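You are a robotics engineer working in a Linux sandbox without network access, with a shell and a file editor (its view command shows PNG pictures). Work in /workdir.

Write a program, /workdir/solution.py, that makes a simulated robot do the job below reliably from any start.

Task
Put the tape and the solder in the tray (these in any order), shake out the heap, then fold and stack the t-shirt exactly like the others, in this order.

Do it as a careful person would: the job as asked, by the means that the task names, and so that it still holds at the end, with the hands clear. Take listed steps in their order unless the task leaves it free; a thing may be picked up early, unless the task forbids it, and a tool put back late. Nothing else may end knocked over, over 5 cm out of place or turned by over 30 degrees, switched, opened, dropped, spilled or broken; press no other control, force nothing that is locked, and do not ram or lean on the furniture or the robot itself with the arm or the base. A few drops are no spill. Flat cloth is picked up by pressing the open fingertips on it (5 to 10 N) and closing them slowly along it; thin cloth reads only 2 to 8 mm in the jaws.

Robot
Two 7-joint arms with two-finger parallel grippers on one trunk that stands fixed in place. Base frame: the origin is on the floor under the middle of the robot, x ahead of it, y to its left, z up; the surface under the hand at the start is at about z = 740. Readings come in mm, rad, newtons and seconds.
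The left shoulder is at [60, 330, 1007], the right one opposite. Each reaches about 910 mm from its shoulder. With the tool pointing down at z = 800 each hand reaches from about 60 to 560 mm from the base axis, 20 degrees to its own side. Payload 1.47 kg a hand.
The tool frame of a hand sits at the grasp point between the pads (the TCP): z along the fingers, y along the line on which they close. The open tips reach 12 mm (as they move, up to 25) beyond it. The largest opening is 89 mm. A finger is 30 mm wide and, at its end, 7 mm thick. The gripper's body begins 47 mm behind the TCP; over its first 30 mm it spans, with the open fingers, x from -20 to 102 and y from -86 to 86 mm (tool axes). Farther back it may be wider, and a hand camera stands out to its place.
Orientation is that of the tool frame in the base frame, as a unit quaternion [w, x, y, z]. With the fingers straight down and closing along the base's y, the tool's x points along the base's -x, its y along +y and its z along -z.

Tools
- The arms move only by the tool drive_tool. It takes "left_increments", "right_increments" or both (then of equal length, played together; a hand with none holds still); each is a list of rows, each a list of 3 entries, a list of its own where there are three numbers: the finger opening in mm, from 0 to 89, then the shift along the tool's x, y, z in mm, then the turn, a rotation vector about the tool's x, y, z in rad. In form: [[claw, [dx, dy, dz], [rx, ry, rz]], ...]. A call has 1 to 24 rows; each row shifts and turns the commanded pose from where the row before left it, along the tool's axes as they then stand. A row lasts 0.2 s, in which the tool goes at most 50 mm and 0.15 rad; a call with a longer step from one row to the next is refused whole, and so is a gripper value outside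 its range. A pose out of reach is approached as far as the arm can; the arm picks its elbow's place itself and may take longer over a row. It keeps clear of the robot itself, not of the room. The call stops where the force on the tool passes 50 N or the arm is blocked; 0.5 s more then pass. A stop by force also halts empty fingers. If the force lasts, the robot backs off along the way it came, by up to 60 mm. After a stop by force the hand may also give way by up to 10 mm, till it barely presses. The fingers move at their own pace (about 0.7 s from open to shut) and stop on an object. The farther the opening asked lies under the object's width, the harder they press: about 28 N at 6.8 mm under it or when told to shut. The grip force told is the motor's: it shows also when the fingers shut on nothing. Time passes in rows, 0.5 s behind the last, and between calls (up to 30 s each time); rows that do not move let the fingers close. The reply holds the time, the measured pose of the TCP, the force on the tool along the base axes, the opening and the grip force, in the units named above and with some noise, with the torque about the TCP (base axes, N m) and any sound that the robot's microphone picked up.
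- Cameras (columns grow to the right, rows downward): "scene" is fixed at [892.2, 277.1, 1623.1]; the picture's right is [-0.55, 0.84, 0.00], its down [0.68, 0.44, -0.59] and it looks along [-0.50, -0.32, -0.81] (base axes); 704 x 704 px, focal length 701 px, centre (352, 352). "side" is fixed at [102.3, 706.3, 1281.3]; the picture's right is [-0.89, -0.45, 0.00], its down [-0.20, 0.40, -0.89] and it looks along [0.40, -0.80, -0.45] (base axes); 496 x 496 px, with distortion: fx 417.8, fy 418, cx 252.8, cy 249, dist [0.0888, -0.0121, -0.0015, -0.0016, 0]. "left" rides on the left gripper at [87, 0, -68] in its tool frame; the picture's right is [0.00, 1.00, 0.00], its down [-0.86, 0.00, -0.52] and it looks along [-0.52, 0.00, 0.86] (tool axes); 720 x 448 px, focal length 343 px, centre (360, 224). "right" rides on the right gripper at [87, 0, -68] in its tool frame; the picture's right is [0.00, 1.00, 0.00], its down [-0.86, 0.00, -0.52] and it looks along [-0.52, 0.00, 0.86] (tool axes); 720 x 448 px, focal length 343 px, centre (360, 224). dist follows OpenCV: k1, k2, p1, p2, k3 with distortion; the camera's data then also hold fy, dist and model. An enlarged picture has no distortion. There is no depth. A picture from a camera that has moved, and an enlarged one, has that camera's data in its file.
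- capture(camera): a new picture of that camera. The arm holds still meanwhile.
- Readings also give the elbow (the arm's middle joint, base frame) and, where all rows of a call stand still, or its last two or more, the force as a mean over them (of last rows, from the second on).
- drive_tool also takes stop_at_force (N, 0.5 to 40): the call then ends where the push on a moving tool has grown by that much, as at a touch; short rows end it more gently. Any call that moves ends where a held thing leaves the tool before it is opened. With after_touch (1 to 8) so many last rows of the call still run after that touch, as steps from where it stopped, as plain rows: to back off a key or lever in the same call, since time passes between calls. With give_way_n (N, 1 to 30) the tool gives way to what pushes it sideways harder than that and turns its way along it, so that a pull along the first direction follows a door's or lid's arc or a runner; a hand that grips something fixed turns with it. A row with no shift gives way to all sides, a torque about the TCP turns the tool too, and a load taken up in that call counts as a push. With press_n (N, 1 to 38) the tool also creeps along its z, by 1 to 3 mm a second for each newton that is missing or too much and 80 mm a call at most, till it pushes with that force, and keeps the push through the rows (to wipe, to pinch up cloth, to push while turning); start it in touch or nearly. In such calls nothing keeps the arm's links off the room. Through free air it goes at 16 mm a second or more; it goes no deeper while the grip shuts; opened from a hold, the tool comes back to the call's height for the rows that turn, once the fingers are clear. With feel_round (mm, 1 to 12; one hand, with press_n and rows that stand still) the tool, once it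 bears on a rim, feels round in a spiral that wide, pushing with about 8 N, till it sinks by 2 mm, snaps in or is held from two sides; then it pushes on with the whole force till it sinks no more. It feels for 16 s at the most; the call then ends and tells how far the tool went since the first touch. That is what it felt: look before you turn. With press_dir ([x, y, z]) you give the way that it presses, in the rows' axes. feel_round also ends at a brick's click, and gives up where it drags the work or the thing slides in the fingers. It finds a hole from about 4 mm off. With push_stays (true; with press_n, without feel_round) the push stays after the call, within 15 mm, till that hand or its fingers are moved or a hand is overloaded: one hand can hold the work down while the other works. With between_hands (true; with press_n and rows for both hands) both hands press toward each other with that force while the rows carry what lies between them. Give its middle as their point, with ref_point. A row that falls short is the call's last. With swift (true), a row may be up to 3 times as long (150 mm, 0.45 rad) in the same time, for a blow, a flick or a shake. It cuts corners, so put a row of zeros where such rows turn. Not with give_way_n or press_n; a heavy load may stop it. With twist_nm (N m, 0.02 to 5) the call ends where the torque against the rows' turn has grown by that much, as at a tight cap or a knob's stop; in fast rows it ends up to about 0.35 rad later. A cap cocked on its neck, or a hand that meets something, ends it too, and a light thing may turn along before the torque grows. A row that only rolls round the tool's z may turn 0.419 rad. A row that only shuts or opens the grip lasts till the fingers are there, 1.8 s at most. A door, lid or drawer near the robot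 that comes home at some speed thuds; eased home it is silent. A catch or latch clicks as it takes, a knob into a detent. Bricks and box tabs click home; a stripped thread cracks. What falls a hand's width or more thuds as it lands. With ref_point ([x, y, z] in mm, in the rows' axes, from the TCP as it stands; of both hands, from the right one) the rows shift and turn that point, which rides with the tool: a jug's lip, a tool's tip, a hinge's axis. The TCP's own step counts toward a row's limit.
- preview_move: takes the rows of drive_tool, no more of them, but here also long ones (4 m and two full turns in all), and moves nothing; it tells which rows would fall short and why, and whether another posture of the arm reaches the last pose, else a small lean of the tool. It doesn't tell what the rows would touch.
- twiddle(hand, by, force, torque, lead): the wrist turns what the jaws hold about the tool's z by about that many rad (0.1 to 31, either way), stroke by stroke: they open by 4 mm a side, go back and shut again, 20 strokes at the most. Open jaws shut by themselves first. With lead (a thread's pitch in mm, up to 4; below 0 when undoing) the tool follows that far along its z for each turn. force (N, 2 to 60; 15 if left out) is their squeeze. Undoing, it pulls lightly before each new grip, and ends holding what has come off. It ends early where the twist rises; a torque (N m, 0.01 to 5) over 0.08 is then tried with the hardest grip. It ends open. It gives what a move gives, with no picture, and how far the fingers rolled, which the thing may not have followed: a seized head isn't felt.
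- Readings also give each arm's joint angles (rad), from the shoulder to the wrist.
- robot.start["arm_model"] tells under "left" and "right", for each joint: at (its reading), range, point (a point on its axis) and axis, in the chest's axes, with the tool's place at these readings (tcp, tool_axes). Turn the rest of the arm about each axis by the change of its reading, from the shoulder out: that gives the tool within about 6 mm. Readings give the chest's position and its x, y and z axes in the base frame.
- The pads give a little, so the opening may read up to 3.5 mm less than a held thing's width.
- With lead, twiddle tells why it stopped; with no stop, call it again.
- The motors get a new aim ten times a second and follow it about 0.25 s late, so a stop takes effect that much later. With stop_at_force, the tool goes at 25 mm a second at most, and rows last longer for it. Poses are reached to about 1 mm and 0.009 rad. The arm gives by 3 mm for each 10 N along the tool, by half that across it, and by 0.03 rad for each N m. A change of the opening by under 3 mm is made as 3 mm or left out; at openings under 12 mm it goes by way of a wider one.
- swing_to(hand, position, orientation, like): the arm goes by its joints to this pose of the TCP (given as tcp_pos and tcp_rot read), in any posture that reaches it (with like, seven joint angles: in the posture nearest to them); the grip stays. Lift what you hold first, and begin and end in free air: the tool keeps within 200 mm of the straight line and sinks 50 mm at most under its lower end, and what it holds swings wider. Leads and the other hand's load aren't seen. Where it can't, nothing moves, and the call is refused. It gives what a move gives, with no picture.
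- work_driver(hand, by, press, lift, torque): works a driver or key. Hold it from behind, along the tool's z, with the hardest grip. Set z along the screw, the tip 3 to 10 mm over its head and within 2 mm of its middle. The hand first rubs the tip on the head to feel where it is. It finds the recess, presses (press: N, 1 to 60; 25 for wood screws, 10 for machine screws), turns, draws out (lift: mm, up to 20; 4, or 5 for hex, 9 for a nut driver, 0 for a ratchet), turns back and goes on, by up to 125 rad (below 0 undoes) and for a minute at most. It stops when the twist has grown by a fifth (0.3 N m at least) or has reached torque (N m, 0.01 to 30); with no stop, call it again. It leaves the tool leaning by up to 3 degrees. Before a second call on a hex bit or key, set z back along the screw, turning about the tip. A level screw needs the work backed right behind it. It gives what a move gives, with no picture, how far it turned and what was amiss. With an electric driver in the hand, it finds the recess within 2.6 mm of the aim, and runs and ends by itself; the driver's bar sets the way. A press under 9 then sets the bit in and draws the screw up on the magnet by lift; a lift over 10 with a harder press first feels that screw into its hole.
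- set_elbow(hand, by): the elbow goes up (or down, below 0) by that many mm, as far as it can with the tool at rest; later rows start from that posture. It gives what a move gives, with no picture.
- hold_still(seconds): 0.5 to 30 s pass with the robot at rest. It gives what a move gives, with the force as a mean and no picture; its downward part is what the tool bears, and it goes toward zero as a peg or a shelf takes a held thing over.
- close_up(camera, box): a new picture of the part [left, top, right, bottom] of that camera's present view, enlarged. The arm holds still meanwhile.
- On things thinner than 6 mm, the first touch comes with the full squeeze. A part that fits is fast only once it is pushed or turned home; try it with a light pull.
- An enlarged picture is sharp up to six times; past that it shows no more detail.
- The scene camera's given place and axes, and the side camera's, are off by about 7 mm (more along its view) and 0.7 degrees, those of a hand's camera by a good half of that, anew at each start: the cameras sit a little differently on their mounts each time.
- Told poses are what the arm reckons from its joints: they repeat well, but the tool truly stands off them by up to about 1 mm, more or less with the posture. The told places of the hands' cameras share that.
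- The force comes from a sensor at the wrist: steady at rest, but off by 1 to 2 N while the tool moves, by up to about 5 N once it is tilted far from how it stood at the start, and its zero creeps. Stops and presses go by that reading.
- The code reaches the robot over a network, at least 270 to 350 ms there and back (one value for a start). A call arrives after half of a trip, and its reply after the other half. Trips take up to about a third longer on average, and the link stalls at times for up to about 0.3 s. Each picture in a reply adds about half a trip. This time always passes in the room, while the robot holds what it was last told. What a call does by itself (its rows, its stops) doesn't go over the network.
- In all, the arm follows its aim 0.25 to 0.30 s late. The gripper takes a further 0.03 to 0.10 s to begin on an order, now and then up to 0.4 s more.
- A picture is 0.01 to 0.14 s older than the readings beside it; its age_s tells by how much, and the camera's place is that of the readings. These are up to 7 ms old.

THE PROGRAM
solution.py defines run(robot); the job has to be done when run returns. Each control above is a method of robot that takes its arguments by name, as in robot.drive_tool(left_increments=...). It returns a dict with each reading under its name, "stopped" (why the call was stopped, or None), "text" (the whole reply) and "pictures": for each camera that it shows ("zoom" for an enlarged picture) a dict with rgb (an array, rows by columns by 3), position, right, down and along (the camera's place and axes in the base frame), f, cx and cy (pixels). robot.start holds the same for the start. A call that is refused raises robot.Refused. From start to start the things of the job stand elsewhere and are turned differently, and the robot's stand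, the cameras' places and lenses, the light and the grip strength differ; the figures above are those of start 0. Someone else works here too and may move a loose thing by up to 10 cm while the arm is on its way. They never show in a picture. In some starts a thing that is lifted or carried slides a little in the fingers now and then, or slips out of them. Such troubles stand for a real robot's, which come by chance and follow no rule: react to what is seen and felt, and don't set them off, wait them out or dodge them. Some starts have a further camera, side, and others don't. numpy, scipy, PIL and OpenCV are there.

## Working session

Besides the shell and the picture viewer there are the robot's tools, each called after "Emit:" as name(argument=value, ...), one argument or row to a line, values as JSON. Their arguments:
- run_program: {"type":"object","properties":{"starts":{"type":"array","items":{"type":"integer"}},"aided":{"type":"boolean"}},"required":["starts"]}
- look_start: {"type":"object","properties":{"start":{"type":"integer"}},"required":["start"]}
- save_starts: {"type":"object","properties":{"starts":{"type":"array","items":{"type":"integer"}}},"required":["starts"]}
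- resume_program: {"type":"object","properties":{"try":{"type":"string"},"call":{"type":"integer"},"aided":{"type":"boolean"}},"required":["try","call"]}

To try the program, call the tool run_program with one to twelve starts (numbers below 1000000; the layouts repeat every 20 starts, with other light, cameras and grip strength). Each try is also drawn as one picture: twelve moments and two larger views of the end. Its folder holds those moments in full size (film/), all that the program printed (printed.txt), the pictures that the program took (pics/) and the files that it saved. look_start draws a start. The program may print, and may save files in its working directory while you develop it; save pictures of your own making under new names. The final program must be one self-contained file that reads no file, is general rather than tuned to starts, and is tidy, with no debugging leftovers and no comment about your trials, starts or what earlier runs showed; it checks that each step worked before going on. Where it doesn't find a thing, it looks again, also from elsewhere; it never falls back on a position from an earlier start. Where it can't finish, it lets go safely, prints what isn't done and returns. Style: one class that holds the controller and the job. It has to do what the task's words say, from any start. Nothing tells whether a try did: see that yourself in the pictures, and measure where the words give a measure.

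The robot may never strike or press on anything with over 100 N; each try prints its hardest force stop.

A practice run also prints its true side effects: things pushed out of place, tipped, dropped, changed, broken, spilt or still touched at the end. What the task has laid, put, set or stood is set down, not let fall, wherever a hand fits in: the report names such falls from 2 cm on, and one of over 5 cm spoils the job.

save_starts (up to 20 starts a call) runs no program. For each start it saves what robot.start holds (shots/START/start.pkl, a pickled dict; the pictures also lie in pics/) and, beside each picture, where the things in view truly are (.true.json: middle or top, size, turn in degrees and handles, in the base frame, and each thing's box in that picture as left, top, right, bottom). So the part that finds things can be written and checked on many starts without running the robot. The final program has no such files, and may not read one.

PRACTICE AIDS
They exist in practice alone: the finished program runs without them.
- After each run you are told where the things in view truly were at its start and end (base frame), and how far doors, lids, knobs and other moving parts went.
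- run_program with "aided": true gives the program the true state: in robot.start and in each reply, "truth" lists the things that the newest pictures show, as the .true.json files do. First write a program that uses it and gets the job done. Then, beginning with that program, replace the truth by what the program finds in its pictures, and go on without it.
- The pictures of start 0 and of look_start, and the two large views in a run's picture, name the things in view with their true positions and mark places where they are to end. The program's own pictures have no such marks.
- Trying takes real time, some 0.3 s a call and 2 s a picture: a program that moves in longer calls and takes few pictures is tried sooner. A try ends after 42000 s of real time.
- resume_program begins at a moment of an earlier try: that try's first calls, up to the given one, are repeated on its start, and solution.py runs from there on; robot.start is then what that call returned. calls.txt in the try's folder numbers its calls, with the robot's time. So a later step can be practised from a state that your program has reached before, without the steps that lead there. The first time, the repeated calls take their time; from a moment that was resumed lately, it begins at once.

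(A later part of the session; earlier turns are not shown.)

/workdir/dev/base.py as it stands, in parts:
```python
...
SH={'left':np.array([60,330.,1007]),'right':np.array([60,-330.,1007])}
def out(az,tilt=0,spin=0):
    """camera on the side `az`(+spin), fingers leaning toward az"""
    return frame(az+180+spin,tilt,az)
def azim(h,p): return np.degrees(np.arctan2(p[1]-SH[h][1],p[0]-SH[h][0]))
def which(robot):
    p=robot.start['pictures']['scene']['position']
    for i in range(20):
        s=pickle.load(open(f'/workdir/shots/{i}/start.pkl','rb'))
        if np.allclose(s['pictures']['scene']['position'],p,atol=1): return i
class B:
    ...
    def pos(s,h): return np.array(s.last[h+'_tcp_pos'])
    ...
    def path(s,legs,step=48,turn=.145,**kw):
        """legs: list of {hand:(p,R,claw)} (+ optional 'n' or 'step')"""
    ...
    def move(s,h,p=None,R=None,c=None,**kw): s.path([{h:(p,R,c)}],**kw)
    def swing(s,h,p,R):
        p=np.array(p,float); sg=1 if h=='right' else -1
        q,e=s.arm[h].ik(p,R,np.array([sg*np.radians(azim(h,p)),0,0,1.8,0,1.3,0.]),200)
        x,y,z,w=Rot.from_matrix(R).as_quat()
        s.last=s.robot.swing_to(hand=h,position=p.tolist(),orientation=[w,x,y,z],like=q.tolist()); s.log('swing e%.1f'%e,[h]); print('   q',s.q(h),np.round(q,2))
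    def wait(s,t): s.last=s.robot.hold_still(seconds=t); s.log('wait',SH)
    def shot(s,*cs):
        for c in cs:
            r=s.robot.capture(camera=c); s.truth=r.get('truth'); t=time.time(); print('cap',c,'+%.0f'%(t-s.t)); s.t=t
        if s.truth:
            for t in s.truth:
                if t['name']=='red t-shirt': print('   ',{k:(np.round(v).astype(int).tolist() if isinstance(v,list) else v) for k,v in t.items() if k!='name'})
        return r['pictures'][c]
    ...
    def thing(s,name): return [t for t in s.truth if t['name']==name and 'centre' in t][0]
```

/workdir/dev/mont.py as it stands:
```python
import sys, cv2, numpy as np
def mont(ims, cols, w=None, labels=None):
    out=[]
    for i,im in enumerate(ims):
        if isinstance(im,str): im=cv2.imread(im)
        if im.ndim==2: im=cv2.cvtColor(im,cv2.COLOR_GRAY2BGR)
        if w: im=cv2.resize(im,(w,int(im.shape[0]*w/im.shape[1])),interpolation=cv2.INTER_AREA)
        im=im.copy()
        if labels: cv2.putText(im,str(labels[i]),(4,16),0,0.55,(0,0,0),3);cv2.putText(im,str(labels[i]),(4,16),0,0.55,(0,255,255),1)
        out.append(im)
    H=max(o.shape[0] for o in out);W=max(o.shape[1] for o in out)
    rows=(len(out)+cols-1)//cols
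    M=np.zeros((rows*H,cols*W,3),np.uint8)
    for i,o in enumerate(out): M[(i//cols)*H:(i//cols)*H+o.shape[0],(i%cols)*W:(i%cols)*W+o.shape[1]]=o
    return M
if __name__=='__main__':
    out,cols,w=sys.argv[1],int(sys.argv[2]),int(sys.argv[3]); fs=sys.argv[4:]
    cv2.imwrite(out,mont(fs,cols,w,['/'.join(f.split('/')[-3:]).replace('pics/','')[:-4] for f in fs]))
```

Emit:
run_program(
  starts=[7,0,2,6],
  aided=true,
)

```text
start 7: the program ran to its end; ended at 17 s after 12 calls; force stops 0; side effects: none; picture: runs/005_start7/film.png
truly, at the start (base frame, mm): tape middle [380.0, -46.0, 749.0], turned -57.0 degrees; tray top [406.0, 91.0, 744.0], turned -99.0 degrees; solder middle [405.0, -417.0, 752.0], turned 90.0 degrees; red t-shirt middle [651.0, -219.0, 793.0], its own corners (two of the hem, then the upper outer ends) [[556.0, -192.0, 742.0], [605.0, -211.0, 741.0], [553.0, -301.0, 753.0], [573.0, -267.0, 744.0]], the middle of its top edge [675.0, -218.0, 833.0], 12% lying open; tray middle [406.0, 91.0, 753.0], turned -99.0 degrees
truly, at the end (base frame, mm): tape middle [380.0, -46.0, 749.0], turned -57.0 degrees; tray top [406.0, 91.0, 744.0], turned -99.0 degrees; solder middle [405.0, -417.0, 752.0], turned 90.0 degrees; red t-shirt middle [651.0, -219.0, 793.0], its own corners (two of the hem, then the upper outer ends) [[556.0, -192.0, 742.0], [605.0, -211.0, 741.0], [553.0, -301.0, 753.0], [573.0, -267.0, 744.0]], the middle of its top edge [675.0, -218.0, 833.0], 12% lying open; folded red t-shirt middle [551.0, -692.0, 769.0], turned -83.0 degrees; folded red t-shirt middle [565.0, -679.0, 749.0], turned -85.0 degrees; tray middle [406.0, 91.0, 753.0], turned -99.0 degrees
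ws 2 real 8 (+2) clock 10.7 stopped in row 2 (right hand): the force on the tool changed by as much as was asked; the commanded pose now lies on the row's line, as far along as the tool got r [480, -690, 791] w88.8 F[-0.2, -0.2, 0.2] ["stopped in row 2 (right hand): the force on the tool changed by as much as was asked; the commanded pose now lies on the row's line, as far along as the tool got"]
rows 9 real 13 (+5) clock 13.0 stopped in row 3 (right hand): the held thing left the tool; the commanded pose is now the measured one r [481, -690, 798] w60.0 F[-0.7, 0.7, 3.0] ['stopped in row 3 (right hand): the held thing left the tool; the commanded pose is now the measured one']
cap scene +1
cap right +1
    {'centre': [651, -219, 793], 'corners': [[555, -117, 762], [566, -337, 743], [689, -333, 755], [729, -131, 858]], 'top_z': 900.0, 'own_corners': [[556, -192, 742], [605, -211, 741], [553, -301, 753], [573, -267, 744]], 'lies_open': 0.12, 'neck': [675, -218, 833]}
rows 3 real 18 (+3) clock 15.4  r [479, -690, 898] w0.0 F[-0.1, -0.1, -0.6] 
cap scene +1
cap side +1
    {'centre': [651, -219, 793], 'corners': [[555, -117, 762], [566, -337, 743], [689, -333, 755], [729, -131, 858]], 'top_z': 900.0, 'own_corners': [[556, -192, 742], [605, -211, 741], [553, -301, 753], [573, -267, 744]], 'lies_open': 0.12, 'neck': [675, -218, 833]}
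[{'name': 'tape', 'centre': [380.0, -46.0, 749.0], 'size': [54.0, 54.0, 19.0], 'yaw': -57.0, 'tilt': 0, 'foot_top_z': [740.0, 759.0]}, {'name': 'tray', 'top': [406.0, 91.0, 744.0], 'size': [120.0, 110.0], 'yaw': -99.0}, {'name': 'solder', 'centre': [405.0, -417.0, 752.0], 'size': [40.0, 40.0, 25.0], 'yaw': 90.0, 'tilt': 0, 'foot_top_z': [740.0, 765.0]}, {'name': 'red t-shirt', 'centre': [651.0, -219.0, 793.0], 'corners': [[555.0, -117.0, 762.0], [566.0, -337.0, 743.0], [689.0, -333.0, 755.0], [729.0, -131.0, 858.0]], 'top_z': 900.0, 'own_corners': [[556.0, -192.0, 742.0], [605.0, -211.0, 741.0], [553.0, -301.0, 753.0], [573.0, -267.0, 744.0]], 'lies_open': 0.12, 'neck': [675.0, -218.0, 833.0]}, {'name': 'folded red t-shirt', 'centre': [551.0, -692.0, 769.0], 'size': [286.0, 372.0, 20.0], 'yaw': -83.0, 'tilt': 0, 'foot_top_z': [760.0, 779.0]}, {'name': 'folded red t-shirt', 'centre': [565.0, -679.0, 749.0], 'size': [286.0, 372.0, 20.0], 'yaw': -85.0, 'tilt': 0, 'foot_top_z': [736.0, 762.0]}, {'name': 'tray', 'centre': [406.0, 91.0, 753.0], 'size': [130.0, 120.0, 26.0], 'yaw': -99.0, 'tilt': 0, 'foot_top_z': [740.0, 766.0]}]
20:13:52

start 0: the program ran to its end; ended at 20 s after 8 calls; force stops 0; side effects: shirt is still touched; picture: runs/005_start0/film.png
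truly, at the start (base frame, mm): tape middle [350.0, -37.0, 749.0], turned -94.0 degrees; tray top [410.0, 95.0, 744.0], turned -107.0 degrees; solder middle [403.0, -437.0, 752.0], turned 97.0 degrees; red t-shirt middle [641.0, -240.0, 793.0], its own corners (two of the hem, then the upper outer ends) [[736.0, -268.0, 742.0], [687.0, -249.0, 741.0], [739.0, -159.0, 753.0], [719.0, -193.0, 744.0]], the middle of its top edge [617.0, -242.0, 833.0], 12% lying open; tray middle [410.0, 95.0, 753.0], turned -107.0 degrees
truly, at the end (base frame, mm): tape middle [350.0, -37.0, 749.0], turned -94.0 degrees; tray top [410.0, 95.0, 744.0], turned -107.0 degrees; solder middle [403.0, -437.0, 752.0], turned 97.0 degrees; red t-shirt middle [637.0, -225.0, 1314.0], its own corners (two of the hem, then the upper outer ends) [[675.0, -275.0, 963.0], [681.0, -206.0, 982.0], [697.0, -244.0, 1390.0], [726.0, -256.0, 1395.0]], the middle of its top edge [610.0, -228.0, 1536.0], 6% lying open
start 0 20:13:34
swing e0.0 real 1 (+1) clock 2.0  l [420, 330, 1150] w88.7 F[-0.1, -0.3, -0.1] 
   q [ 0.365 -0.929 -0.689  2.545  0.705  0.953 -1.501] [ 0.36 -0.93 -0.69  2.54  0.71  0.95 -1.51]
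swing e0.0 real 4 (+2) clock 6.0  r [600, -261, 1050] w88.7 F[-0.1, 0.2, -0.1] 
   q [ 0.304 -0.042 -0.157  1.965 -0.075  0.869  0.187] [ 0.13 -0.04  0.01  1.96 -0.06  0.87  0.18]
cap right +1
    {'centre': [641, -240, 793], 'corners': [[603, -126, 755], [563, -329, 858], [737, -342, 762], [726, -123, 743]], 'top_z': 900.0, 'own_corners': [[736, -268, 742], [687, -249, 741], [739, -159, 753], [719, -193, 744]], 'lies_open': 0.12, 'neck': [617, -242, 833]}
rows 24 real 147 (+142) clock 14.7  r [602, -230, 1560] w8.2 F[-0.3, 0.3, -1.6] 
rows 7 real 200 (+53) clock 17.4  r [602, -229, 1560] w8.2 F[0.4, 0.1, -1.9] 
wait real 230 (+31) clock 19.2  l [420, 330, 1150] w88.7 F[0.1, -0.3, 0.4] | r [602, -229, 1560] w8.2 F[0.1, -0.1, -1.6] 
cap left +7
cap scene +8
    {'centre': [637, -225, 1314], 'corners': [[539, -205, 1313], [618, -302, 994], [726, -256, 1395], [646, -145, 1366]], 'top_z': 1578.0, 'own_corners': [[675, -275, 963], [681, -206, 982], [697, -244, 1390], [726, -256, 1395]], 'lies_open': 0.06, 'neck': [610, -228, 1536]}
20:17:39

start 2: the program ran to its end; ended at 21 s after 9 calls; force stops 0; side effects: shirt is still touched; picture: runs/005_start2/film.png
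truly, at the start (base frame, mm): tape middle [349.0, -92.0, 749.0], turned -103.0 degrees; tray top [475.0, 88.0, 744.0], turned -73.0 degrees; solder middle [385.0, -419.0, 752.0], turned 61.0 degrees; red t-shirt middle [646.0, -241.0, 779.0], its own corners (two of the hem, then the upper outer ends) [[774.0, -246.0, 742.0], [634.0, -275.0, 741.0], [749.0, -133.0, 742.0], [731.0, -308.0, 741.0]], the middle of its top edge [512.0, -209.0, 744.0], 13% lying open; tray middle [475.0, 88.0, 753.0], turned -73.0 degrees
truly, at the end (base frame, mm): tape middle [349.0, -92.0, 749.0], turned -103.0 degrees; tray top [475.0, 88.0, 744.0], turned -73.0 degrees; solder middle [385.0, -419.0, 752.0], turned 61.0 degrees; red t-shirt middle [639.0, -237.0, 1449.0], its own corners (two of the hem, then the upper outer ends) [[722.0, -170.0, 1461.0], [674.0, -248.0, 1486.0], [679.0, -255.0, 1247.0], [677.0, -293.0, 1303.0]], the middle of its top edge [633.0, -260.0, 1264.0], 7% lying open
start 2 20:13:34
swing e0.0 real 1 (+1) clock 2.2  l [420, 330, 1150] w88.8 F[-2.3, -3.2, -0.2] 
   q [ 0.363 -0.929 -0.688  2.545  0.705  0.951 -1.501] [ 0.36 -0.93 -0.69  2.54  0.71  0.95 -1.51]
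swing e0.0 real 4 (+3) clock 6.2  r [600, -260, 1050] w88.8 F[0.0, 0.1, -0.7] 
   q [ 0.257 -0.037 -0.11   1.962 -0.07   0.873  0.183] [ 0.13 -0.04  0.01  1.96 -0.06  0.87  0.18]
cap right +1
    {'centre': [646, -241, 779], 'corners': [[512, -198, 742], [578, -322, 802], [763, -313, 745], [727, -119, 743]], 'top_z': 859.0, 'own_corners': [[774, -246, 742], [634, -275, 741], [749, -133, 742], [731, -308, 741]], 'lies_open': 0.13, 'neck': [512, -209, 744]}
rows 25 real 149 (+144) clock 14.5  r [600, -228, 1517] w15.1 F[0.5, 2.1, -3.5] 
rows 25 real 183 (+35) clock 15.7  r [600, -229, 1560] w15.1 F[0.1, 2.6, -3.4] 
rows 7 real 253 (+70) clock 18.4  r [600, -229, 1560] w15.1 F[0.7, 2.2, -4.0] 
wait real 286 (+33) clock 20.2  l [420, 330, 1150] w88.8 F[-2.0, -3.0, -0.3] | r [600, -229, 1560] w15.1 F[0.2, 2.0, -3.4] 
cap left +7
cap scene +9
    {'centre': [639, -237, 1449], 'corners': [[553, -194, 1465], [571, -311, 1319], [705, -287, 1318], [726, -151, 1489]], 'top_z': 1619.0, 'own_corners': [[722, -170, 1461], [674, -248, 1486], [679, -255, 1247], [677, -293, 1303]], 'lies_open': 0.07, 'neck': [632, -260, 1264]}
20:18:36

start 6: the program ran to its end; ended at 21 s after 9 calls; force stops 0; side effects: shirt is still touched; picture: runs/005_start6/film.png
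truly, at the start (base frame, mm): tape middle [348.0, -52.0, 749.0], turned -59.0 degrees; tray top [418.0, 139.0, 744.0], turned -67.0 degrees; solder middle [367.0, -414.0, 752.0], turned 96.0 degrees; red t-shirt middle [646.0, -219.0, 779.0], its own corners (two of the hem, then the upper outer ends) [[518.0, -214.0, 742.0], [658.0, -184.0, 741.0], [543.0, -326.0, 742.0], [561.0, -151.0, 741.0]], the middle of its top edge [781.0, -251.0, 744.0], 13% lying open; tray middle [418.0, 139.0, 753.0], turned -67.0 degrees
truly, at the end (base frame, mm): tape middle [348.0, -52.0, 749.0], turned -59.0 degrees; tray top [418.0, 139.0, 744.0], turned -67.0 degrees; solder middle [367.0, -414.0, 752.0], turned 96.0 degrees; red t-shirt middle [648.0, -206.0, 1461.0], its own corners (two of the hem, then the upper outer ends) [[647.0, -206.0, 1345.0], [659.0, -170.0, 1494.0], [651.0, -245.0, 1315.0], [574.0, -163.0, 1244.0]], the middle of its top edge [675.0, -153.0, 1318.0], 8% lying open; tray middle [418.0, 139.0, 753.0], turned -67.0 degrees
start 6 20:13:33
swing e0.0 real 1 (+1) clock 2.0  l [420, 331, 1150] w88.8 F[1.0, 0.5, 0.2] 
   q [ 0.368 -0.93  -0.693  2.545  0.703  0.949 -1.501] [ 0.36 -0.93 -0.69  2.54  0.71  0.95 -1.51]
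swing e0.0 real 4 (+2) clock 6.0  r [600, -260, 1050] w88.8 F[-0.1, -0.4, 0.2] 
   q [ 0.267 -0.04  -0.119  1.963 -0.075  0.873  0.188] [ 0.13 -0.04  0.01  1.96 -0.06  0.87  0.18]
cap right +1
    {'centre': [646, -219, 779], 'corners': [[529, -147, 745], [565, -341, 743], [780, -262, 742], [714, -137, 802]], 'top_z': 859.0, 'own_corners': [[518, -214, 742], [658, -184, 741], [543, -326, 742], [561, -151, 741]], 'lies_open': 0.13, 'neck': [781, -251, 744]}
rows 25 real 181 (+176) clock 14.4  r [601, -230, 1516] w15.6 F[0.5, 0.2, -1.3] 
rows 25 real 222 (+41) clock 15.6  r [601, -230, 1560] w15.6 F[0.3, 0.1, -1.1] 
rows 7 real 282 (+60) clock 18.3  r [601, -230, 1560] w15.6 F[0.5, 0.2, -1.6] 
wait real 315 (+33) clock 20.1  l [420, 330, 1150] w88.8 F[0.9, 0.7, 0.1] | r [601, -230, 1560] w15.6 F[0.4, 0.0, -1.5] 
cap left +7
cap scene +9
    {'centre': [648, -206, 1461], 'corners': [[564, -239, 1519], [667, -312, 1568], [734, -176, 1318], [621, -87, 1305]], 'top_z': 1618.0, 'own_corners': [[647, -206, 1345], [659, -170, 1494], [651, -245, 1315], [574, -162, 1244]], 'lies_open': 0.08, 'neck': [676, -153, 1318]}
20:19:05
```

```bash
cd /workdir; python3 dev/mont.py view/a.png 3 640 $(ls runs/005_start7/pics/*.png | grep -v 000_ | grep -v side) $(ls runs/005_start[026]/pics/*.png | grep -v 000_ | grep left)
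```

```text
(no output)
```

View /workdir/view/a.png

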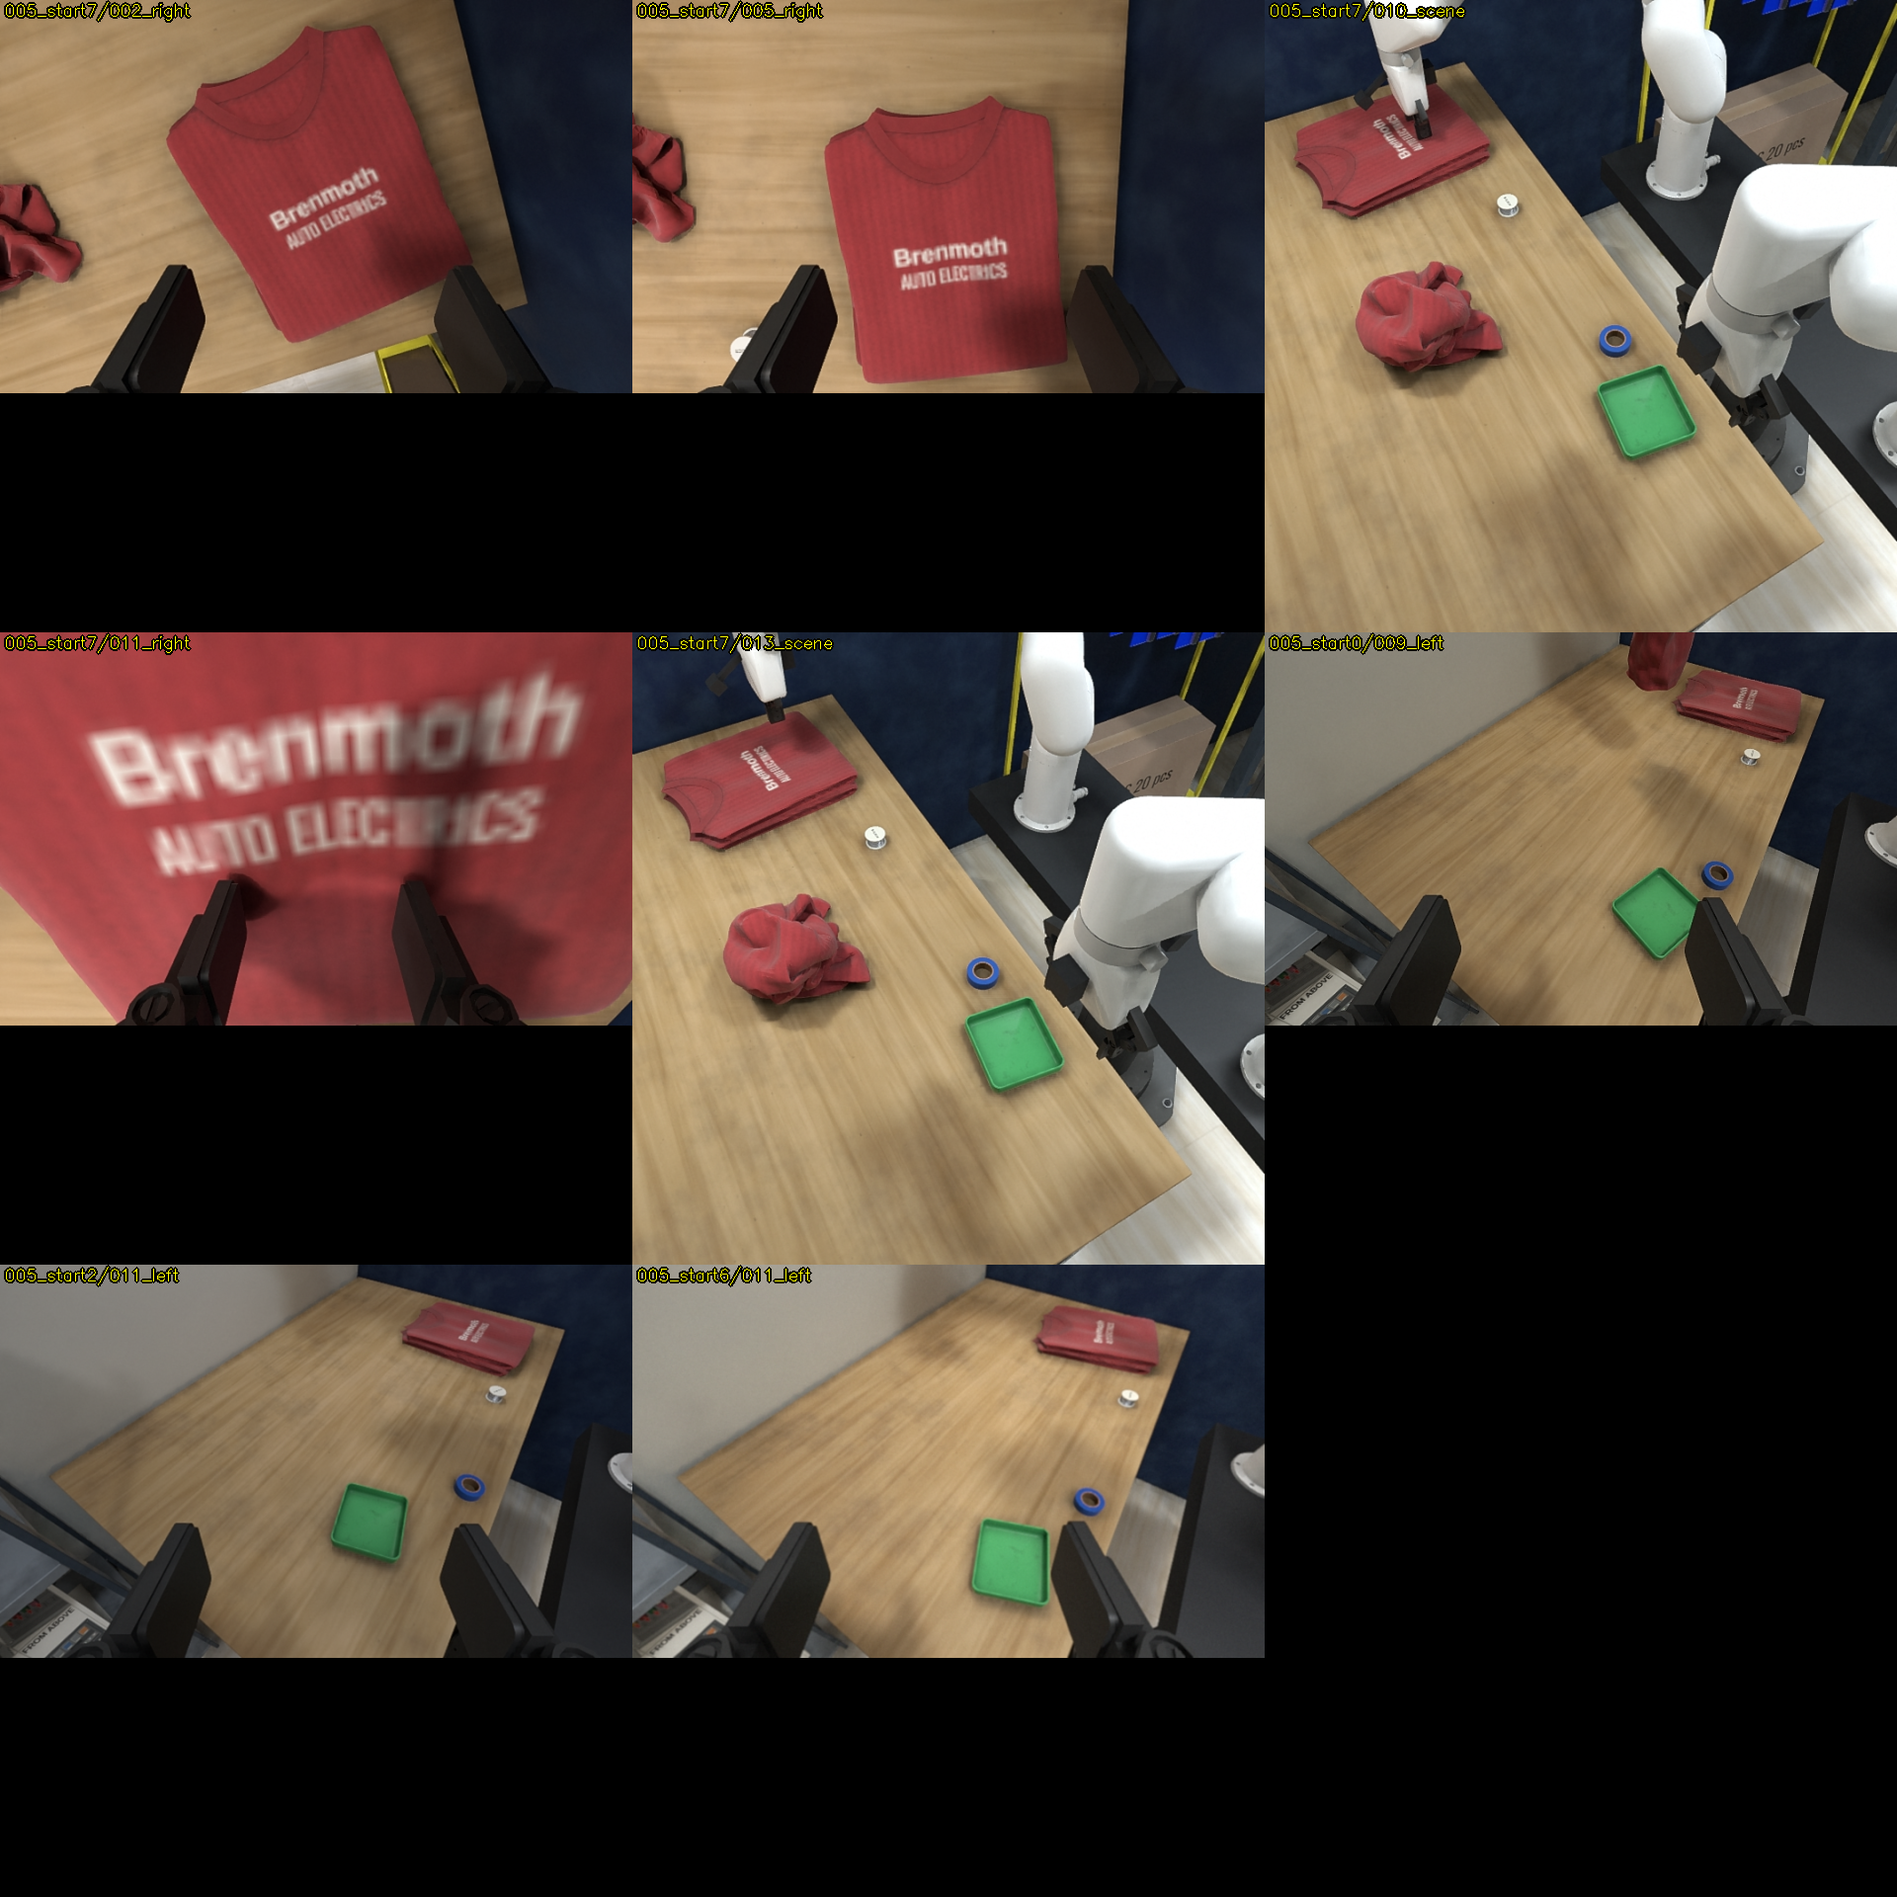

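```bash
cd /workdir; cat >> dev/base.py <<'E'

import cv2
from geo import project
TABLE=740.
def tipext(w): return 25-13*(w/89)**2
def wristdist(h,p,R):
    d=R[:,2]; v=np.array(p)-247*d-SH[h]; a=v@d
    return np.hypot(a,np.linalg.norm(v-a*d)-76)
def lean(h,p,spin=0,least=0,far=605):
    az=azim(h,p); best=min(range(int(least),140,2),key=lambda t:(max(wristdist(h,p,out(az,t)),far),t))
    return out(az,best,spin)
def red(rgb):
    f=cv2.GaussianBlur(rgb.astype(np.float32),(0,0),.7); r,g,b=f[...,0],f[...,1],f[...,2]
    return ((r-g)/(r+g+8)>.27)&(g-b<.16*r+3)
def rays(p):
    H,W=p['rgb'].shape[:2]; u,v=np.meshgrid(np.arange(W)+.5,np.arange(H)+.5)
    return p['along']+p['right']*((u-p['cx'])/p['f'])[...,None]+p['down']*((v-p['cy'])/p['f'])[...,None]
def calib(b):
    b.swing('left',[600,250,900],out(0,0))
    for w,t in ((89,0),(60,0),(40,0),(20,0),(0,0),(50,30),(0,30),(50,45),(0,45)):
        b.move('left',[650,250,785],out(0,t),w); b.move('left',[650,250,745],stop_at_force=4); b.wait(.5)
        print('CAL',w,t,b.pos('left'),b.last['left_wrist_force'])
    b.move('left',[600,250,900],out(0,0),89)
def small(b):
    tray=b.thing('tray'); c=np.array(tray['centre']); a=np.radians(tray['yaw']); u=np.array([np.cos(a),np.sin(a),0]); yaw=tray['yaw']+90
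    things={n:b.thing(n) for n in ('tape','solder')}
    b.swing('left',[450,330,1050],out(0,0))
    b.swing('right',[400,-200,950],out(20,0))
    for n,off,w in (('tape',27,54),('solder',-31,40)):
        p=np.array(things[n]['centre']); R=out(tray['yaw']+180,0); z=TABLE+tipext(w)+3
        b.path([{'right':([p[0],p[1],850],R,w+22)},{'right':([p[0],p[1],z],R,w+22)},{'right':(None,None,w-8)}])
        q=c+u*off
        b.path([{'right':([p[0],p[1],830],R,None)},{'right':([q[0],q[1],830],R,None)},{'right':([q[0],q[1],z+5],R,None),'step':30},{'right':(None,None,w+10)},{'right':([q[0],q[1],850],R,None)}])
    b.move('right',[500,-250,1100],out(0,25),89)
    g=c-u*63+np.array([u[1],-u[0],0])*35; R=out(yaw,30); z=TABLE+tipext(0)*.87+7.5+8
    g=g-R[:,2]*12; g[2]=z
    b.path([{'left':(g+[0,0,80],R,24)},{'left':(g,R,24)},{'left':(None,None,0)}])
    b.path([{'left':([550,340,z],out(0,30),0),'step':30},{'left':([850,365,z],out(0,30),0),'step':30},{'left':(None,None,24)},{'left':([820,365,z+100],out(0,30),None)}])
E
cat > solution.py <<'E'
import sys; sys.path.insert(0,'/workdir/dev')
from base import *
def run(robot):
    b=B(robot); i=which(robot); print('start',i,time.strftime('%X'))
    if i in (0,2): calib(b)
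    else: 
        small(b)
        b.move('left',[600,200,1100],out(0,30),89)
        b.shot('left','scene'); print(b.truth)
E
```

```text
(no output)
```

Emit:
run_program(
  starts=[0,2,7,6],
  aided=true,
)

```text
start 0: the program ran to its end; ended at 49 s after 29 calls; force stops 0; side effects: none; picture: runs/006_start0/film.png
truly, at the start (base frame, mm): tape middle [350.0, -37.0, 749.0], turned -94.0 degrees; tray top [410.0, 95.0, 744.0], turned -107.0 degrees; solder middle [403.0, -437.0, 752.0], turned 97.0 degrees; red t-shirt middle [641.0, -240.0, 793.0], its own corners (two of the hem, then the upper outer ends) [[736.0, -268.0, 742.0], [687.0, -249.0, 741.0], [739.0, -159.0, 753.0], [719.0, -193.0, 744.0]], the middle of its top edge [617.0, -242.0, 833.0], 12% lying open; tray middle [410.0, 95.0, 753.0], turned -107.0 degrees
truly, at the end (base frame, mm): tape middle [350.0, -37.0, 749.0], turned -94.0 degrees; tray top [410.0, 95.0, 744.0], turned -107.0 degrees; solder middle [403.0, -437.0, 752.0], turned 97.0 degrees; red t-shirt middle [641.0, -240.0, 793.0], its own corners (two of the hem, then the upper outer ends) [[736.0, -268.0, 742.0], [687.0, -249.0, 741.0], [739.0, -159.0, 753.0], [719.0, -193.0, 744.0]], the middle of its top edge [617.0, -242.0, 833.0], 12% lying open; tray middle [410.0, 95.0, 753.0], turned -107.0 degrees
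and): the force on the tool changed by as much as was asked; the commanded pose now lies on the row's line, as far along as the tool got l [650, 250, 768] w50.0 F[-0.5, 0.3, 1.1] ["stopped in row 1 (left hand): the force on the tool changed by as much as was asked; the commanded pose now lies on the row's line, as far along as the tool got"]
wait real 20 (+1) clock 32.8  l [650, 250, 768] w50.0 F[-0.6, 0.1, 1.1] | r [376, -109, 1087] w88.7 F[0.3, 0.2, -0.5] 
CAL 50 30 [650.4 249.7 768.3] [-0.6, 0.1, 1.1]
rows 1 real 21 (+1) clock 34.4  l [650, 250, 785] w0.0 F[0.0, 0.2, 0.0] 
rows 1 real 23 (+1) clock 36.3 stopped in row 1 (left hand): the force on the tool changed by as much as was asked; the commanded pose now lies on the row's line, as far along as the tool got l [650, 250, 770] w0.0 F[-0.1, 0.0, 0.8] ["stopped in row 1 (left hand): the force on the tool changed by as much as was asked; the commanded pose now lies on the row's line, as far along as the tool got"]
wait real 24 (+1) clock 37.6  l [650, 250, 770] w0.0 F[-0.1, 0.0, 0.2] | r [376, -109, 1087] w88.7 F[0.3, 0.1, -0.4] 
CAL 0 30 [649.8 250.1 769.6] [-0.1, 0.0, 0.2]
rows 2 real 24 (+1) clock 39.0  l [650, 250, 785] w50.0 F[-0.3, -0.4, 0.1] 
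rows 1 real 25 (+1) clock 40.9 stopped in row 1 (left hand): the force on the tool changed by as much as was asked; the commanded pose now lies on the row's line, as far along as the tool got l [650, 250, 768] w50.0 F[0.2, -0.3, 1.1] ["stopped in row 1 (left hand): the force on the tool changed by as much as was asked; the commanded pose now lies on the row's line, as far along as the tool got"]
wait real 26 (+1) clock 42.2  l [650, 250, 768] w50.0 F[0.6, -0.3, 0.9] | r [376, -109, 1087] w88.7 F[0.1, 0.2, -0.4] 
CAL 50 45 [650.2 250.  768. ] [0.6, -0.3, 0.9]
rows 1 real 28 (+1) clock 43.8  l [650, 250, 785] w0.0 F[-0.2, 0.0, 0.1] 
rows 1 real 29 (+1) clock 45.7 stopped in row 1 (left hand): the force on the tool changed by as much as was asked; the commanded pose now lies on the row's line, as far along as the tool got l [650, 250, 769] w0.0 F[-0.2, 0.1, 0.5] ["stopped in row 1 (left hand): the force on the tool changed by as much as was asked; the commanded pose now lies on the row's line, as far along as the tool got"]
wait real 30 (+1) clock 47.0  l [650, 250, 769] w0.0 F[-0.1, -0.2, 0.3] | r [376, -109, 1087] w88.7 F[0.0, 0.2, -0.1] 
CAL 0 45 [649.8 250.3 769.1] [-0.1, -0.2, 0.3]
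rows 6 real 31 (+1) clock 49.1  l [600, 250, 900] w88.7 F[-0.5, 0.5, -0.3]

start 2: the program ran to its end; ended at 52 s after 29 calls; force stops 0; side effects: none; picture: runs/006_start2/film.png
truly, at the start (base frame, mm): tape middle [349.0, -92.0, 749.0], turned -103.0 degrees; tray top [475.0, 88.0, 744.0], turned -73.0 degrees; solder middle [385.0, -419.0, 752.0], turned 61.0 degrees; red t-shirt middle [646.0, -241.0, 779.0], its own corners (two of the hem, then the upper outer ends) [[774.0, -246.0, 742.0], [634.0, -275.0, 741.0], [749.0, -133.0, 742.0], [731.0, -308.0, 741.0]], the middle of its top edge [512.0, -209.0, 744.0], 13% lying open; tray middle [475.0, 88.0, 753.0], turned -73.0 degrees
truly, at the end (base frame, mm): tape middle [349.0, -92.0, 749.0], turned -103.0 degrees; tray top [475.0, 88.0, 744.0], turned -73.0 degrees; solder middle [385.0, -419.0, 752.0], turned 61.0 degrees; red t-shirt middle [646.0, -241.0, 779.0], its own corners (two of the hem, then the upper outer ends) [[774.0, -246.0, 742.0], [634.0, -275.0, 741.0], [749.0, -133.0, 742.0], [731.0, -308.0, 741.0]], the middle of its top edge [512.0, -209.0, 744.0], 13% lying open; tray middle [475.0, 88.0, 753.0], turned -73.0 degrees
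e on the tool changed by as much as was asked; the commanded pose now lies on the row's line, as far along as the tool got l [650, 250, 767] w50.4 F[-0.6, -1.2, 0.9] ["stopped in row 1 (left hand): the force on the tool changed by as much as was asked; the commanded pose now lies on the row's line, as far along as the tool got"]
wait real 22 (+1) clock 35.7  l [650, 250, 767] w50.4 F[-0.6, -1.3, 0.6] | r [410, -214, 1065] w88.8 F[0.0, -0.3, 0.1] 
CAL 50 30 [649.8 250.2 767. ] [-0.6, -1.3, 0.6]
rows 1 real 23 (+1) clock 36.8  l [650, 250, 785] w0.0 F[-0.3, -1.3, 0.1] 
rows 1 real 24 (+1) clock 38.7 stopped in row 1 (left hand): the force on the tool changed by as much as was asked; the commanded pose now lies on the row's line, as far along as the tool got l [650, 250, 768] w0.0 F[-0.6, -1.6, 0.7] ["stopped in row 1 (left hand): the force on the tool changed by as much as was asked; the commanded pose now lies on the row's line, as far along as the tool got"]
wait real 25 (+1) clock 40.1  l [650, 250, 768] w0.0 F[-0.7, -1.5, 0.4] | r [410, -214, 1065] w88.8 F[-0.1, -0.1, 0.1] 
CAL 0 30 [650.2 250.4 768.5] [-0.7, -1.5, 0.4]
rows 2 real 26 (+1) clock 41.4  l [650, 250, 784] w49.9 F[-0.8, -2.5, 0.6] 
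rows 1 real 27 (+1) clock 43.4 stopped in row 1 (left hand): the force on the tool changed by as much as was asked; the commanded pose now lies on the row's line, as far along as the tool got l [650, 250, 766] w49.9 F[-1.1, -2.4, 0.9] ["stopped in row 1 (left hand): the force on the tool changed by as much as was asked; the commanded pose now lies on the row's line, as far along as the tool got"]
wait real 28 (+1) clock 44.7  l [650, 250, 766] w50.4 F[-1.0, -2.5, 0.8] | r [410, -214, 1065] w88.8 F[0.1, -0.2, 0.1] 
CAL 50 45 [649.7 249.8 766.5] [-1.0, -2.5, 0.8]
rows 1 real 29 (+1) clock 46.3  l [650, 250, 784] w0.0 F[-0.9, -2.2, 0.5] 
rows 1 real 30 (+1) clock 48.2 stopped in row 1 (left hand): the force on the tool changed by as much as was asked; the commanded pose now lies on the row's line, as far along as the tool got l [650, 250, 768] w0.0 F[-0.7, -2.2, 0.7] ["stopped in row 1 (left hand): the force on the tool changed by as much as was asked; the commanded pose now lies on the row's line, as far along as the tool got"]
wait real 31 (+1) clock 49.5  l [650, 250, 768] w0.0 F[-1.0, -2.2, 0.6] | r [410, -214, 1065] w88.8 F[-0.3, -0.1, 0.0] 
CAL 0 45 [650.3 250.1 767.6] [-1.0, -2.2, 0.6]
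rows 6 real 32 (+1) clock 51.7  l [600, 249, 900] w88.8 F[0.4, -0.2, 0.1]

start 7: the program ran to its end; ended at 44 s after 12 calls; force stops 0; side effects: odds tray was pushed out of place; picture: runs/006_start7/film.png
truly, at the start (base frame, mm): tape middle [380.0, -46.0, 749.0], turned -57.0 degrees; tray top [406.0, 91.0, 744.0], turned -99.0 degrees; solder middle [405.0, -417.0, 752.0], turned 90.0 degrees; red t-shirt middle [651.0, -219.0, 793.0], its own corners (two of the hem, then the upper outer ends) [[556.0, -192.0, 742.0], [605.0, -211.0, 741.0], [553.0, -301.0, 753.0], [573.0, -267.0, 744.0]], the middle of its top edge [675.0, -218.0, 833.0], 12% lying open; tray middle [406.0, 91.0, 753.0], turned -99.0 degrees
truly, at the end (base frame, mm): tape middle [878.0, 273.0, 753.0], turned -48.0 degrees; tray top [879.0, 297.0, 744.0], turned -91.0 degrees; solder middle [880.0, 328.0, 756.0], turned 103.0 degrees; red t-shirt middle [651.0, -219.0, 793.0], its own corners (two of the hem, then the upper outer ends) [[556.0, -192.0, 742.0], [605.0, -211.0, 741.0], [553.0, -301.0, 753.0], [573.0, -267.0, 744.0]], the middle of its top edge [675.0, -218.0, 833.0], 12% lying open
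start 7 20:24:29
swing e0.2 real 2 (+2) clock 3.7  l [450, 330, 1050] w88.8 F[-0.1, 0.0, 0.2] 
   q [ 2.000e-03 -3.050e-01  0.000e+00  2.115e+00 -2.000e-03  1.326e+00
  3.000e-03] [ 0.   -0.3   0.    2.11 -0.    1.33 -0.  ]
swing e0.0 real 4 (+2) clock 7.7  r [400, -200, 950] w88.8 F[0.0, 0.0, 0.0] 
   q [ 0.384 -0.339 -0.017  2.433 -0.003  1.045  0.017] [ 0.36 -0.34  0.    2.43  0.    1.05  0.02]
rows 11 real 7 (+3) clock 12.1  r [380, -47, 763] w52.8 F[0.1, -0.1, 0.3] 
rows 11 real 10 (+3) clock 15.5  r [402, 64, 850] w64.0 F[-0.1, -0.2, 0.1] 
rows 14 real 14 (+3) clock 20.5  r [404, -417, 766] w38.8 F[-0.2, -0.2, 0.3] 
rows 19 real 18 (+4) clock 25.5  r [410, 121, 850] w50.0 F[-0.1, 0.0, 0.1] 
rows 11 real 20 (+2) clock 28.5  r [502, -250, 1098] w88.8 F[0.3, 0.0, -0.7] 
rows 9 real 23 (+3) clock 33.0  l [374, 159, 778] w2.8 F[-0.1, 0.3, 0.0] 
rows 24 real 33 (+10) clock 40.0  l [820, 364, 878] w24.0 F[0.1, -0.1, 0.5] 
rows 8 real 34 (+1) clock 42.6  l [601, 201, 1101] w88.8 F[0.2, -0.4, -0.1] 
cap left +0
cap scene +1
    {'centre': [651, -219, 793], 'corners': [[555, -117, 762], [566, -337, 743], [689, -333, 755], [729, -131, 858]], 'top_z': 900.0, 'own_corners': [[556, -192, 742], [605, -211, 741], [553, -301, 753], [573, -267, 744]], 'lies_open': 0.12, 'neck': [675, -218, 833]}
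[{'name': 'tape', 'centre': [878.0, 273.0, 753.0], 'size': [54.0, 54.0, 19.0], 'yaw': -48.0, 'tilt': 0, 'foot_top_z': [744.0, 763.0]}, {'name': 'tray', 'top': [879.0, 297.0, 744.0], 'size': [120.0, 110.0], 'yaw': -91.0}, {'name': 'solder', 'centre': [880.0, 328.0, 756.0], 'size': [40.0, 40.0, 25.0], 'yaw': 103.0, 'tilt': 0, 'foot_top_z': [744.0, 769.0]}, {'name': 'red t-shirt', 'centre': [651.0, -219.0, 793.0], 'corners': [[555.0, -117.0, 762.0], [566.0, -337.0, 743.0], [689.0, -333.0, 755.0], [729.0, -131.0, 858.0]], 'top_z': 900.0, 'own_corners': [[556.0, -192.0, 742.0], [605.0, -211.0, 741.0], [553.0, -301.0, 753.0], [573.0, -267.0, 744.0]], 'lies_open': 0.12, 'neck': [675.0, -218.0, 833.0]}]

start 6: the program ran to its end; ended at 44 s after 12 calls; force stops 0; side effects: odds tray was pushed out of place; picture: runs/006_start6/film.png
truly, at the start (base frame, mm): tape middle [348.0, -52.0, 749.0], turned -59.0 degrees; tray top [418.0, 139.0, 744.0], turned -67.0 degrees; solder middle [367.0, -414.0, 752.0], turned 96.0 degrees; red t-shirt middle [646.0, -219.0, 779.0], its own corners (two of the hem, then the upper outer ends) [[518.0, -214.0, 742.0], [658.0, -184.0, 741.0], [543.0, -326.0, 742.0], [561.0, -151.0, 741.0]], the middle of its top edge [781.0, -251.0, 744.0], 13% lying open; tray middle [418.0, 139.0, 753.0], turned -67.0 degrees
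truly, at the end (base frame, mm): tape middle [887.0, 270.0, 753.0], turned -81.0 degrees; tray top [888.0, 294.0, 744.0], turned -93.0 degrees; solder middle [891.0, 334.0, 756.0], turned 61.0 degrees; red t-shirt middle [646.0, -219.0, 779.0], its own corners (two of the hem, then the upper outer ends) [[518.0, -214.0, 742.0], [658.0, -184.0, 741.0], [543.0, -326.0, 742.0], [561.0, -151.0, 741.0]], the middle of its top edge [781.0, -251.0, 744.0], 13% lying open
start 6 20:24:30
swing e0.2 real 2 (+2) clock 3.7  l [450, 330, 1050] w88.8 F[-0.1, 0.2, 0.1] 
   q [ 0.007 -0.304 -0.005  2.114 -0.003  1.332  0.003] [ 0.   -0.3   0.    2.11 -0.    1.33 -0.  ]
swing e0.0 real 4 (+2) clock 7.5  r [400, -200, 950] w88.8 F[0.0, 0.1, -0.3] 
   q [ 3.560e-01 -3.390e-01  9.000e-03  2.433e+00  2.000e-03  1.045e+00
  1.200e-02] [ 0.36 -0.34  0.    2.43  0.    1.05  0.02]
rows 15 real 7 (+3) clock 12.2  r [348, -51, 764] w53.2 F[0.3, 0.0, -0.2] 
rows 12 real 11 (+3) clock 15.8  r [429, 114, 851] w63.6 F[0.0, 0.0, -0.2] 
rows 15 real 14 (+4) clock 21.0  r [365, -414, 765] w39.6 F[-0.1, -0.7, 2.6] 
rows 20 real 20 (+5) clock 26.2  r [403, 168, 848] w49.6 F[-0.1, -0.4, -0.1] 
rows 14 real 22 (+2) clock 29.9  r [500, -250, 1101] w88.8 F[0.4, -0.1, -0.3] 
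rows 9 real 25 (+3) clock 33.8  l [355, 180, 779] w2.8 F[-1.1, -0.2, 5.3] 
rows 24 real 34 (+9) clock 40.2  l [821, 365, 875] w24.0 F[0.1, -0.6, 0.3] 
rows 8 real 35 (+1) clock 42.6  l [601, 204, 1101] w88.8 F[0.0, 1.1, -0.4] 
cap left +1
cap scene +1
    {'centre': [646, -219, 779], 'corners': [[529, -147, 745], [565, -341, 743], [780, -262, 742], [714, -137, 802]], 'top_z': 859.0, 'own_corners': [[518, -214, 742], [658, -184, 741], [543, -326, 742], [561, -151, 741]], 'lies_open': 0.13, 'neck': [781, -251, 744]}
[{'name': 'tape', 'centre': [887.0, 270.0, 753.0], 'size': [54.0, 54.0, 19.0], 'yaw': -81.0, 'tilt': 0, 'foot_top_z': [744.0, 763.0]}, {'name': 'tray', 'top': [888.0, 294.0, 744.0], 'size': [120.0, 110.0], 'yaw': -93.0}, {'name': 'solder', 'centre': [891.0, 334.0, 756.0], 'size': [40.0, 40.0, 25.0], 'yaw': 61.0, 'tilt': 0, 'foot_top_z': [744.0, 769.0]}, {'name': 'red t-shirt', 'centre': [646.0, -219.0, 779.0], 'corners': [[529.0, -147.0, 745.0], [565.0, -341.0, 743.0], [780.0, -262.0, 742.0], [714.0, -137.0, 802.0]], 'top_z': 859.0, 'own_corners': [[518.0, -214.0, 742.0], [658.0, -184.0, 741.0], [543.0, -326.0, 742.0], [561.0, -151.0, 741.0]], 'lies_open': 0.13, 'neck': [781.0, -251.0, 744.0]}]
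```

```bash
cd /workdir; grep -h CAL runs/006_start[02]/printed.txt; python3 dev/mont.py view/a.png 2 600 $(ls runs/006_start7/pics/*.png | grep -v 000_ )
```

```text
CAL 89 0 [650.6 250.2 753.3] [0.8, 0.6, 1.3]
CAL 60 0 [650.  250.5 761.8] [0.3, 0.5, 0.4]
CAL 40 0 [650.1 250.1 765.1] [0.4, 0.3, 0.2]
CAL 20 0 [650.6 249.8 766.2] [-0.2, 0.4, 0.6]
CAL 0 0 [649.5 250.4 765.2] [-0.3, 0.4, 0.1]
CAL 50 30 [650.4 249.7 768.3] [-0.6, 0.1, 1.1]
CAL 0 30 [649.8 250.1 769.6] [-0.1, 0.0, 0.2]
CAL 50 45 [650.2 250.  768. ] [0.6, -0.3, 0.9]
CAL 0 45 [649.8 250.3 769.1] [-0.1, -0.2, 0.3]
CAL 89 0 [649.7 249.6 752.2] [0.0, 0.3, 0.4]
CAL 60 0 [649.8 250.3 761.2] [-0.2, 0.1, 0.4]
CAL 40 0 [650.9 249.9 764.2] [-0.1, 0.2, 0.1]
CAL 20 0 [650.1 249.7 765. ] [0.1, 0.2, 0.3]
CAL 0 0 [649.4 250.1 764.2] [0.0, 0.3, 0.3]
CAL 50 30 [649.8 250.2 767. ] [-0.6, -1.3, 0.6]
CAL 0 30 [650.2 250.4 768.5] [-0.7, -1.5, 0.4]
CAL 50 45 [649.7 249.8 766.5] [-1.0, -2.5, 0.8]
CAL 0 45 [650.3 250.1 767.6] [-1.0, -2.2, 0.6]
```

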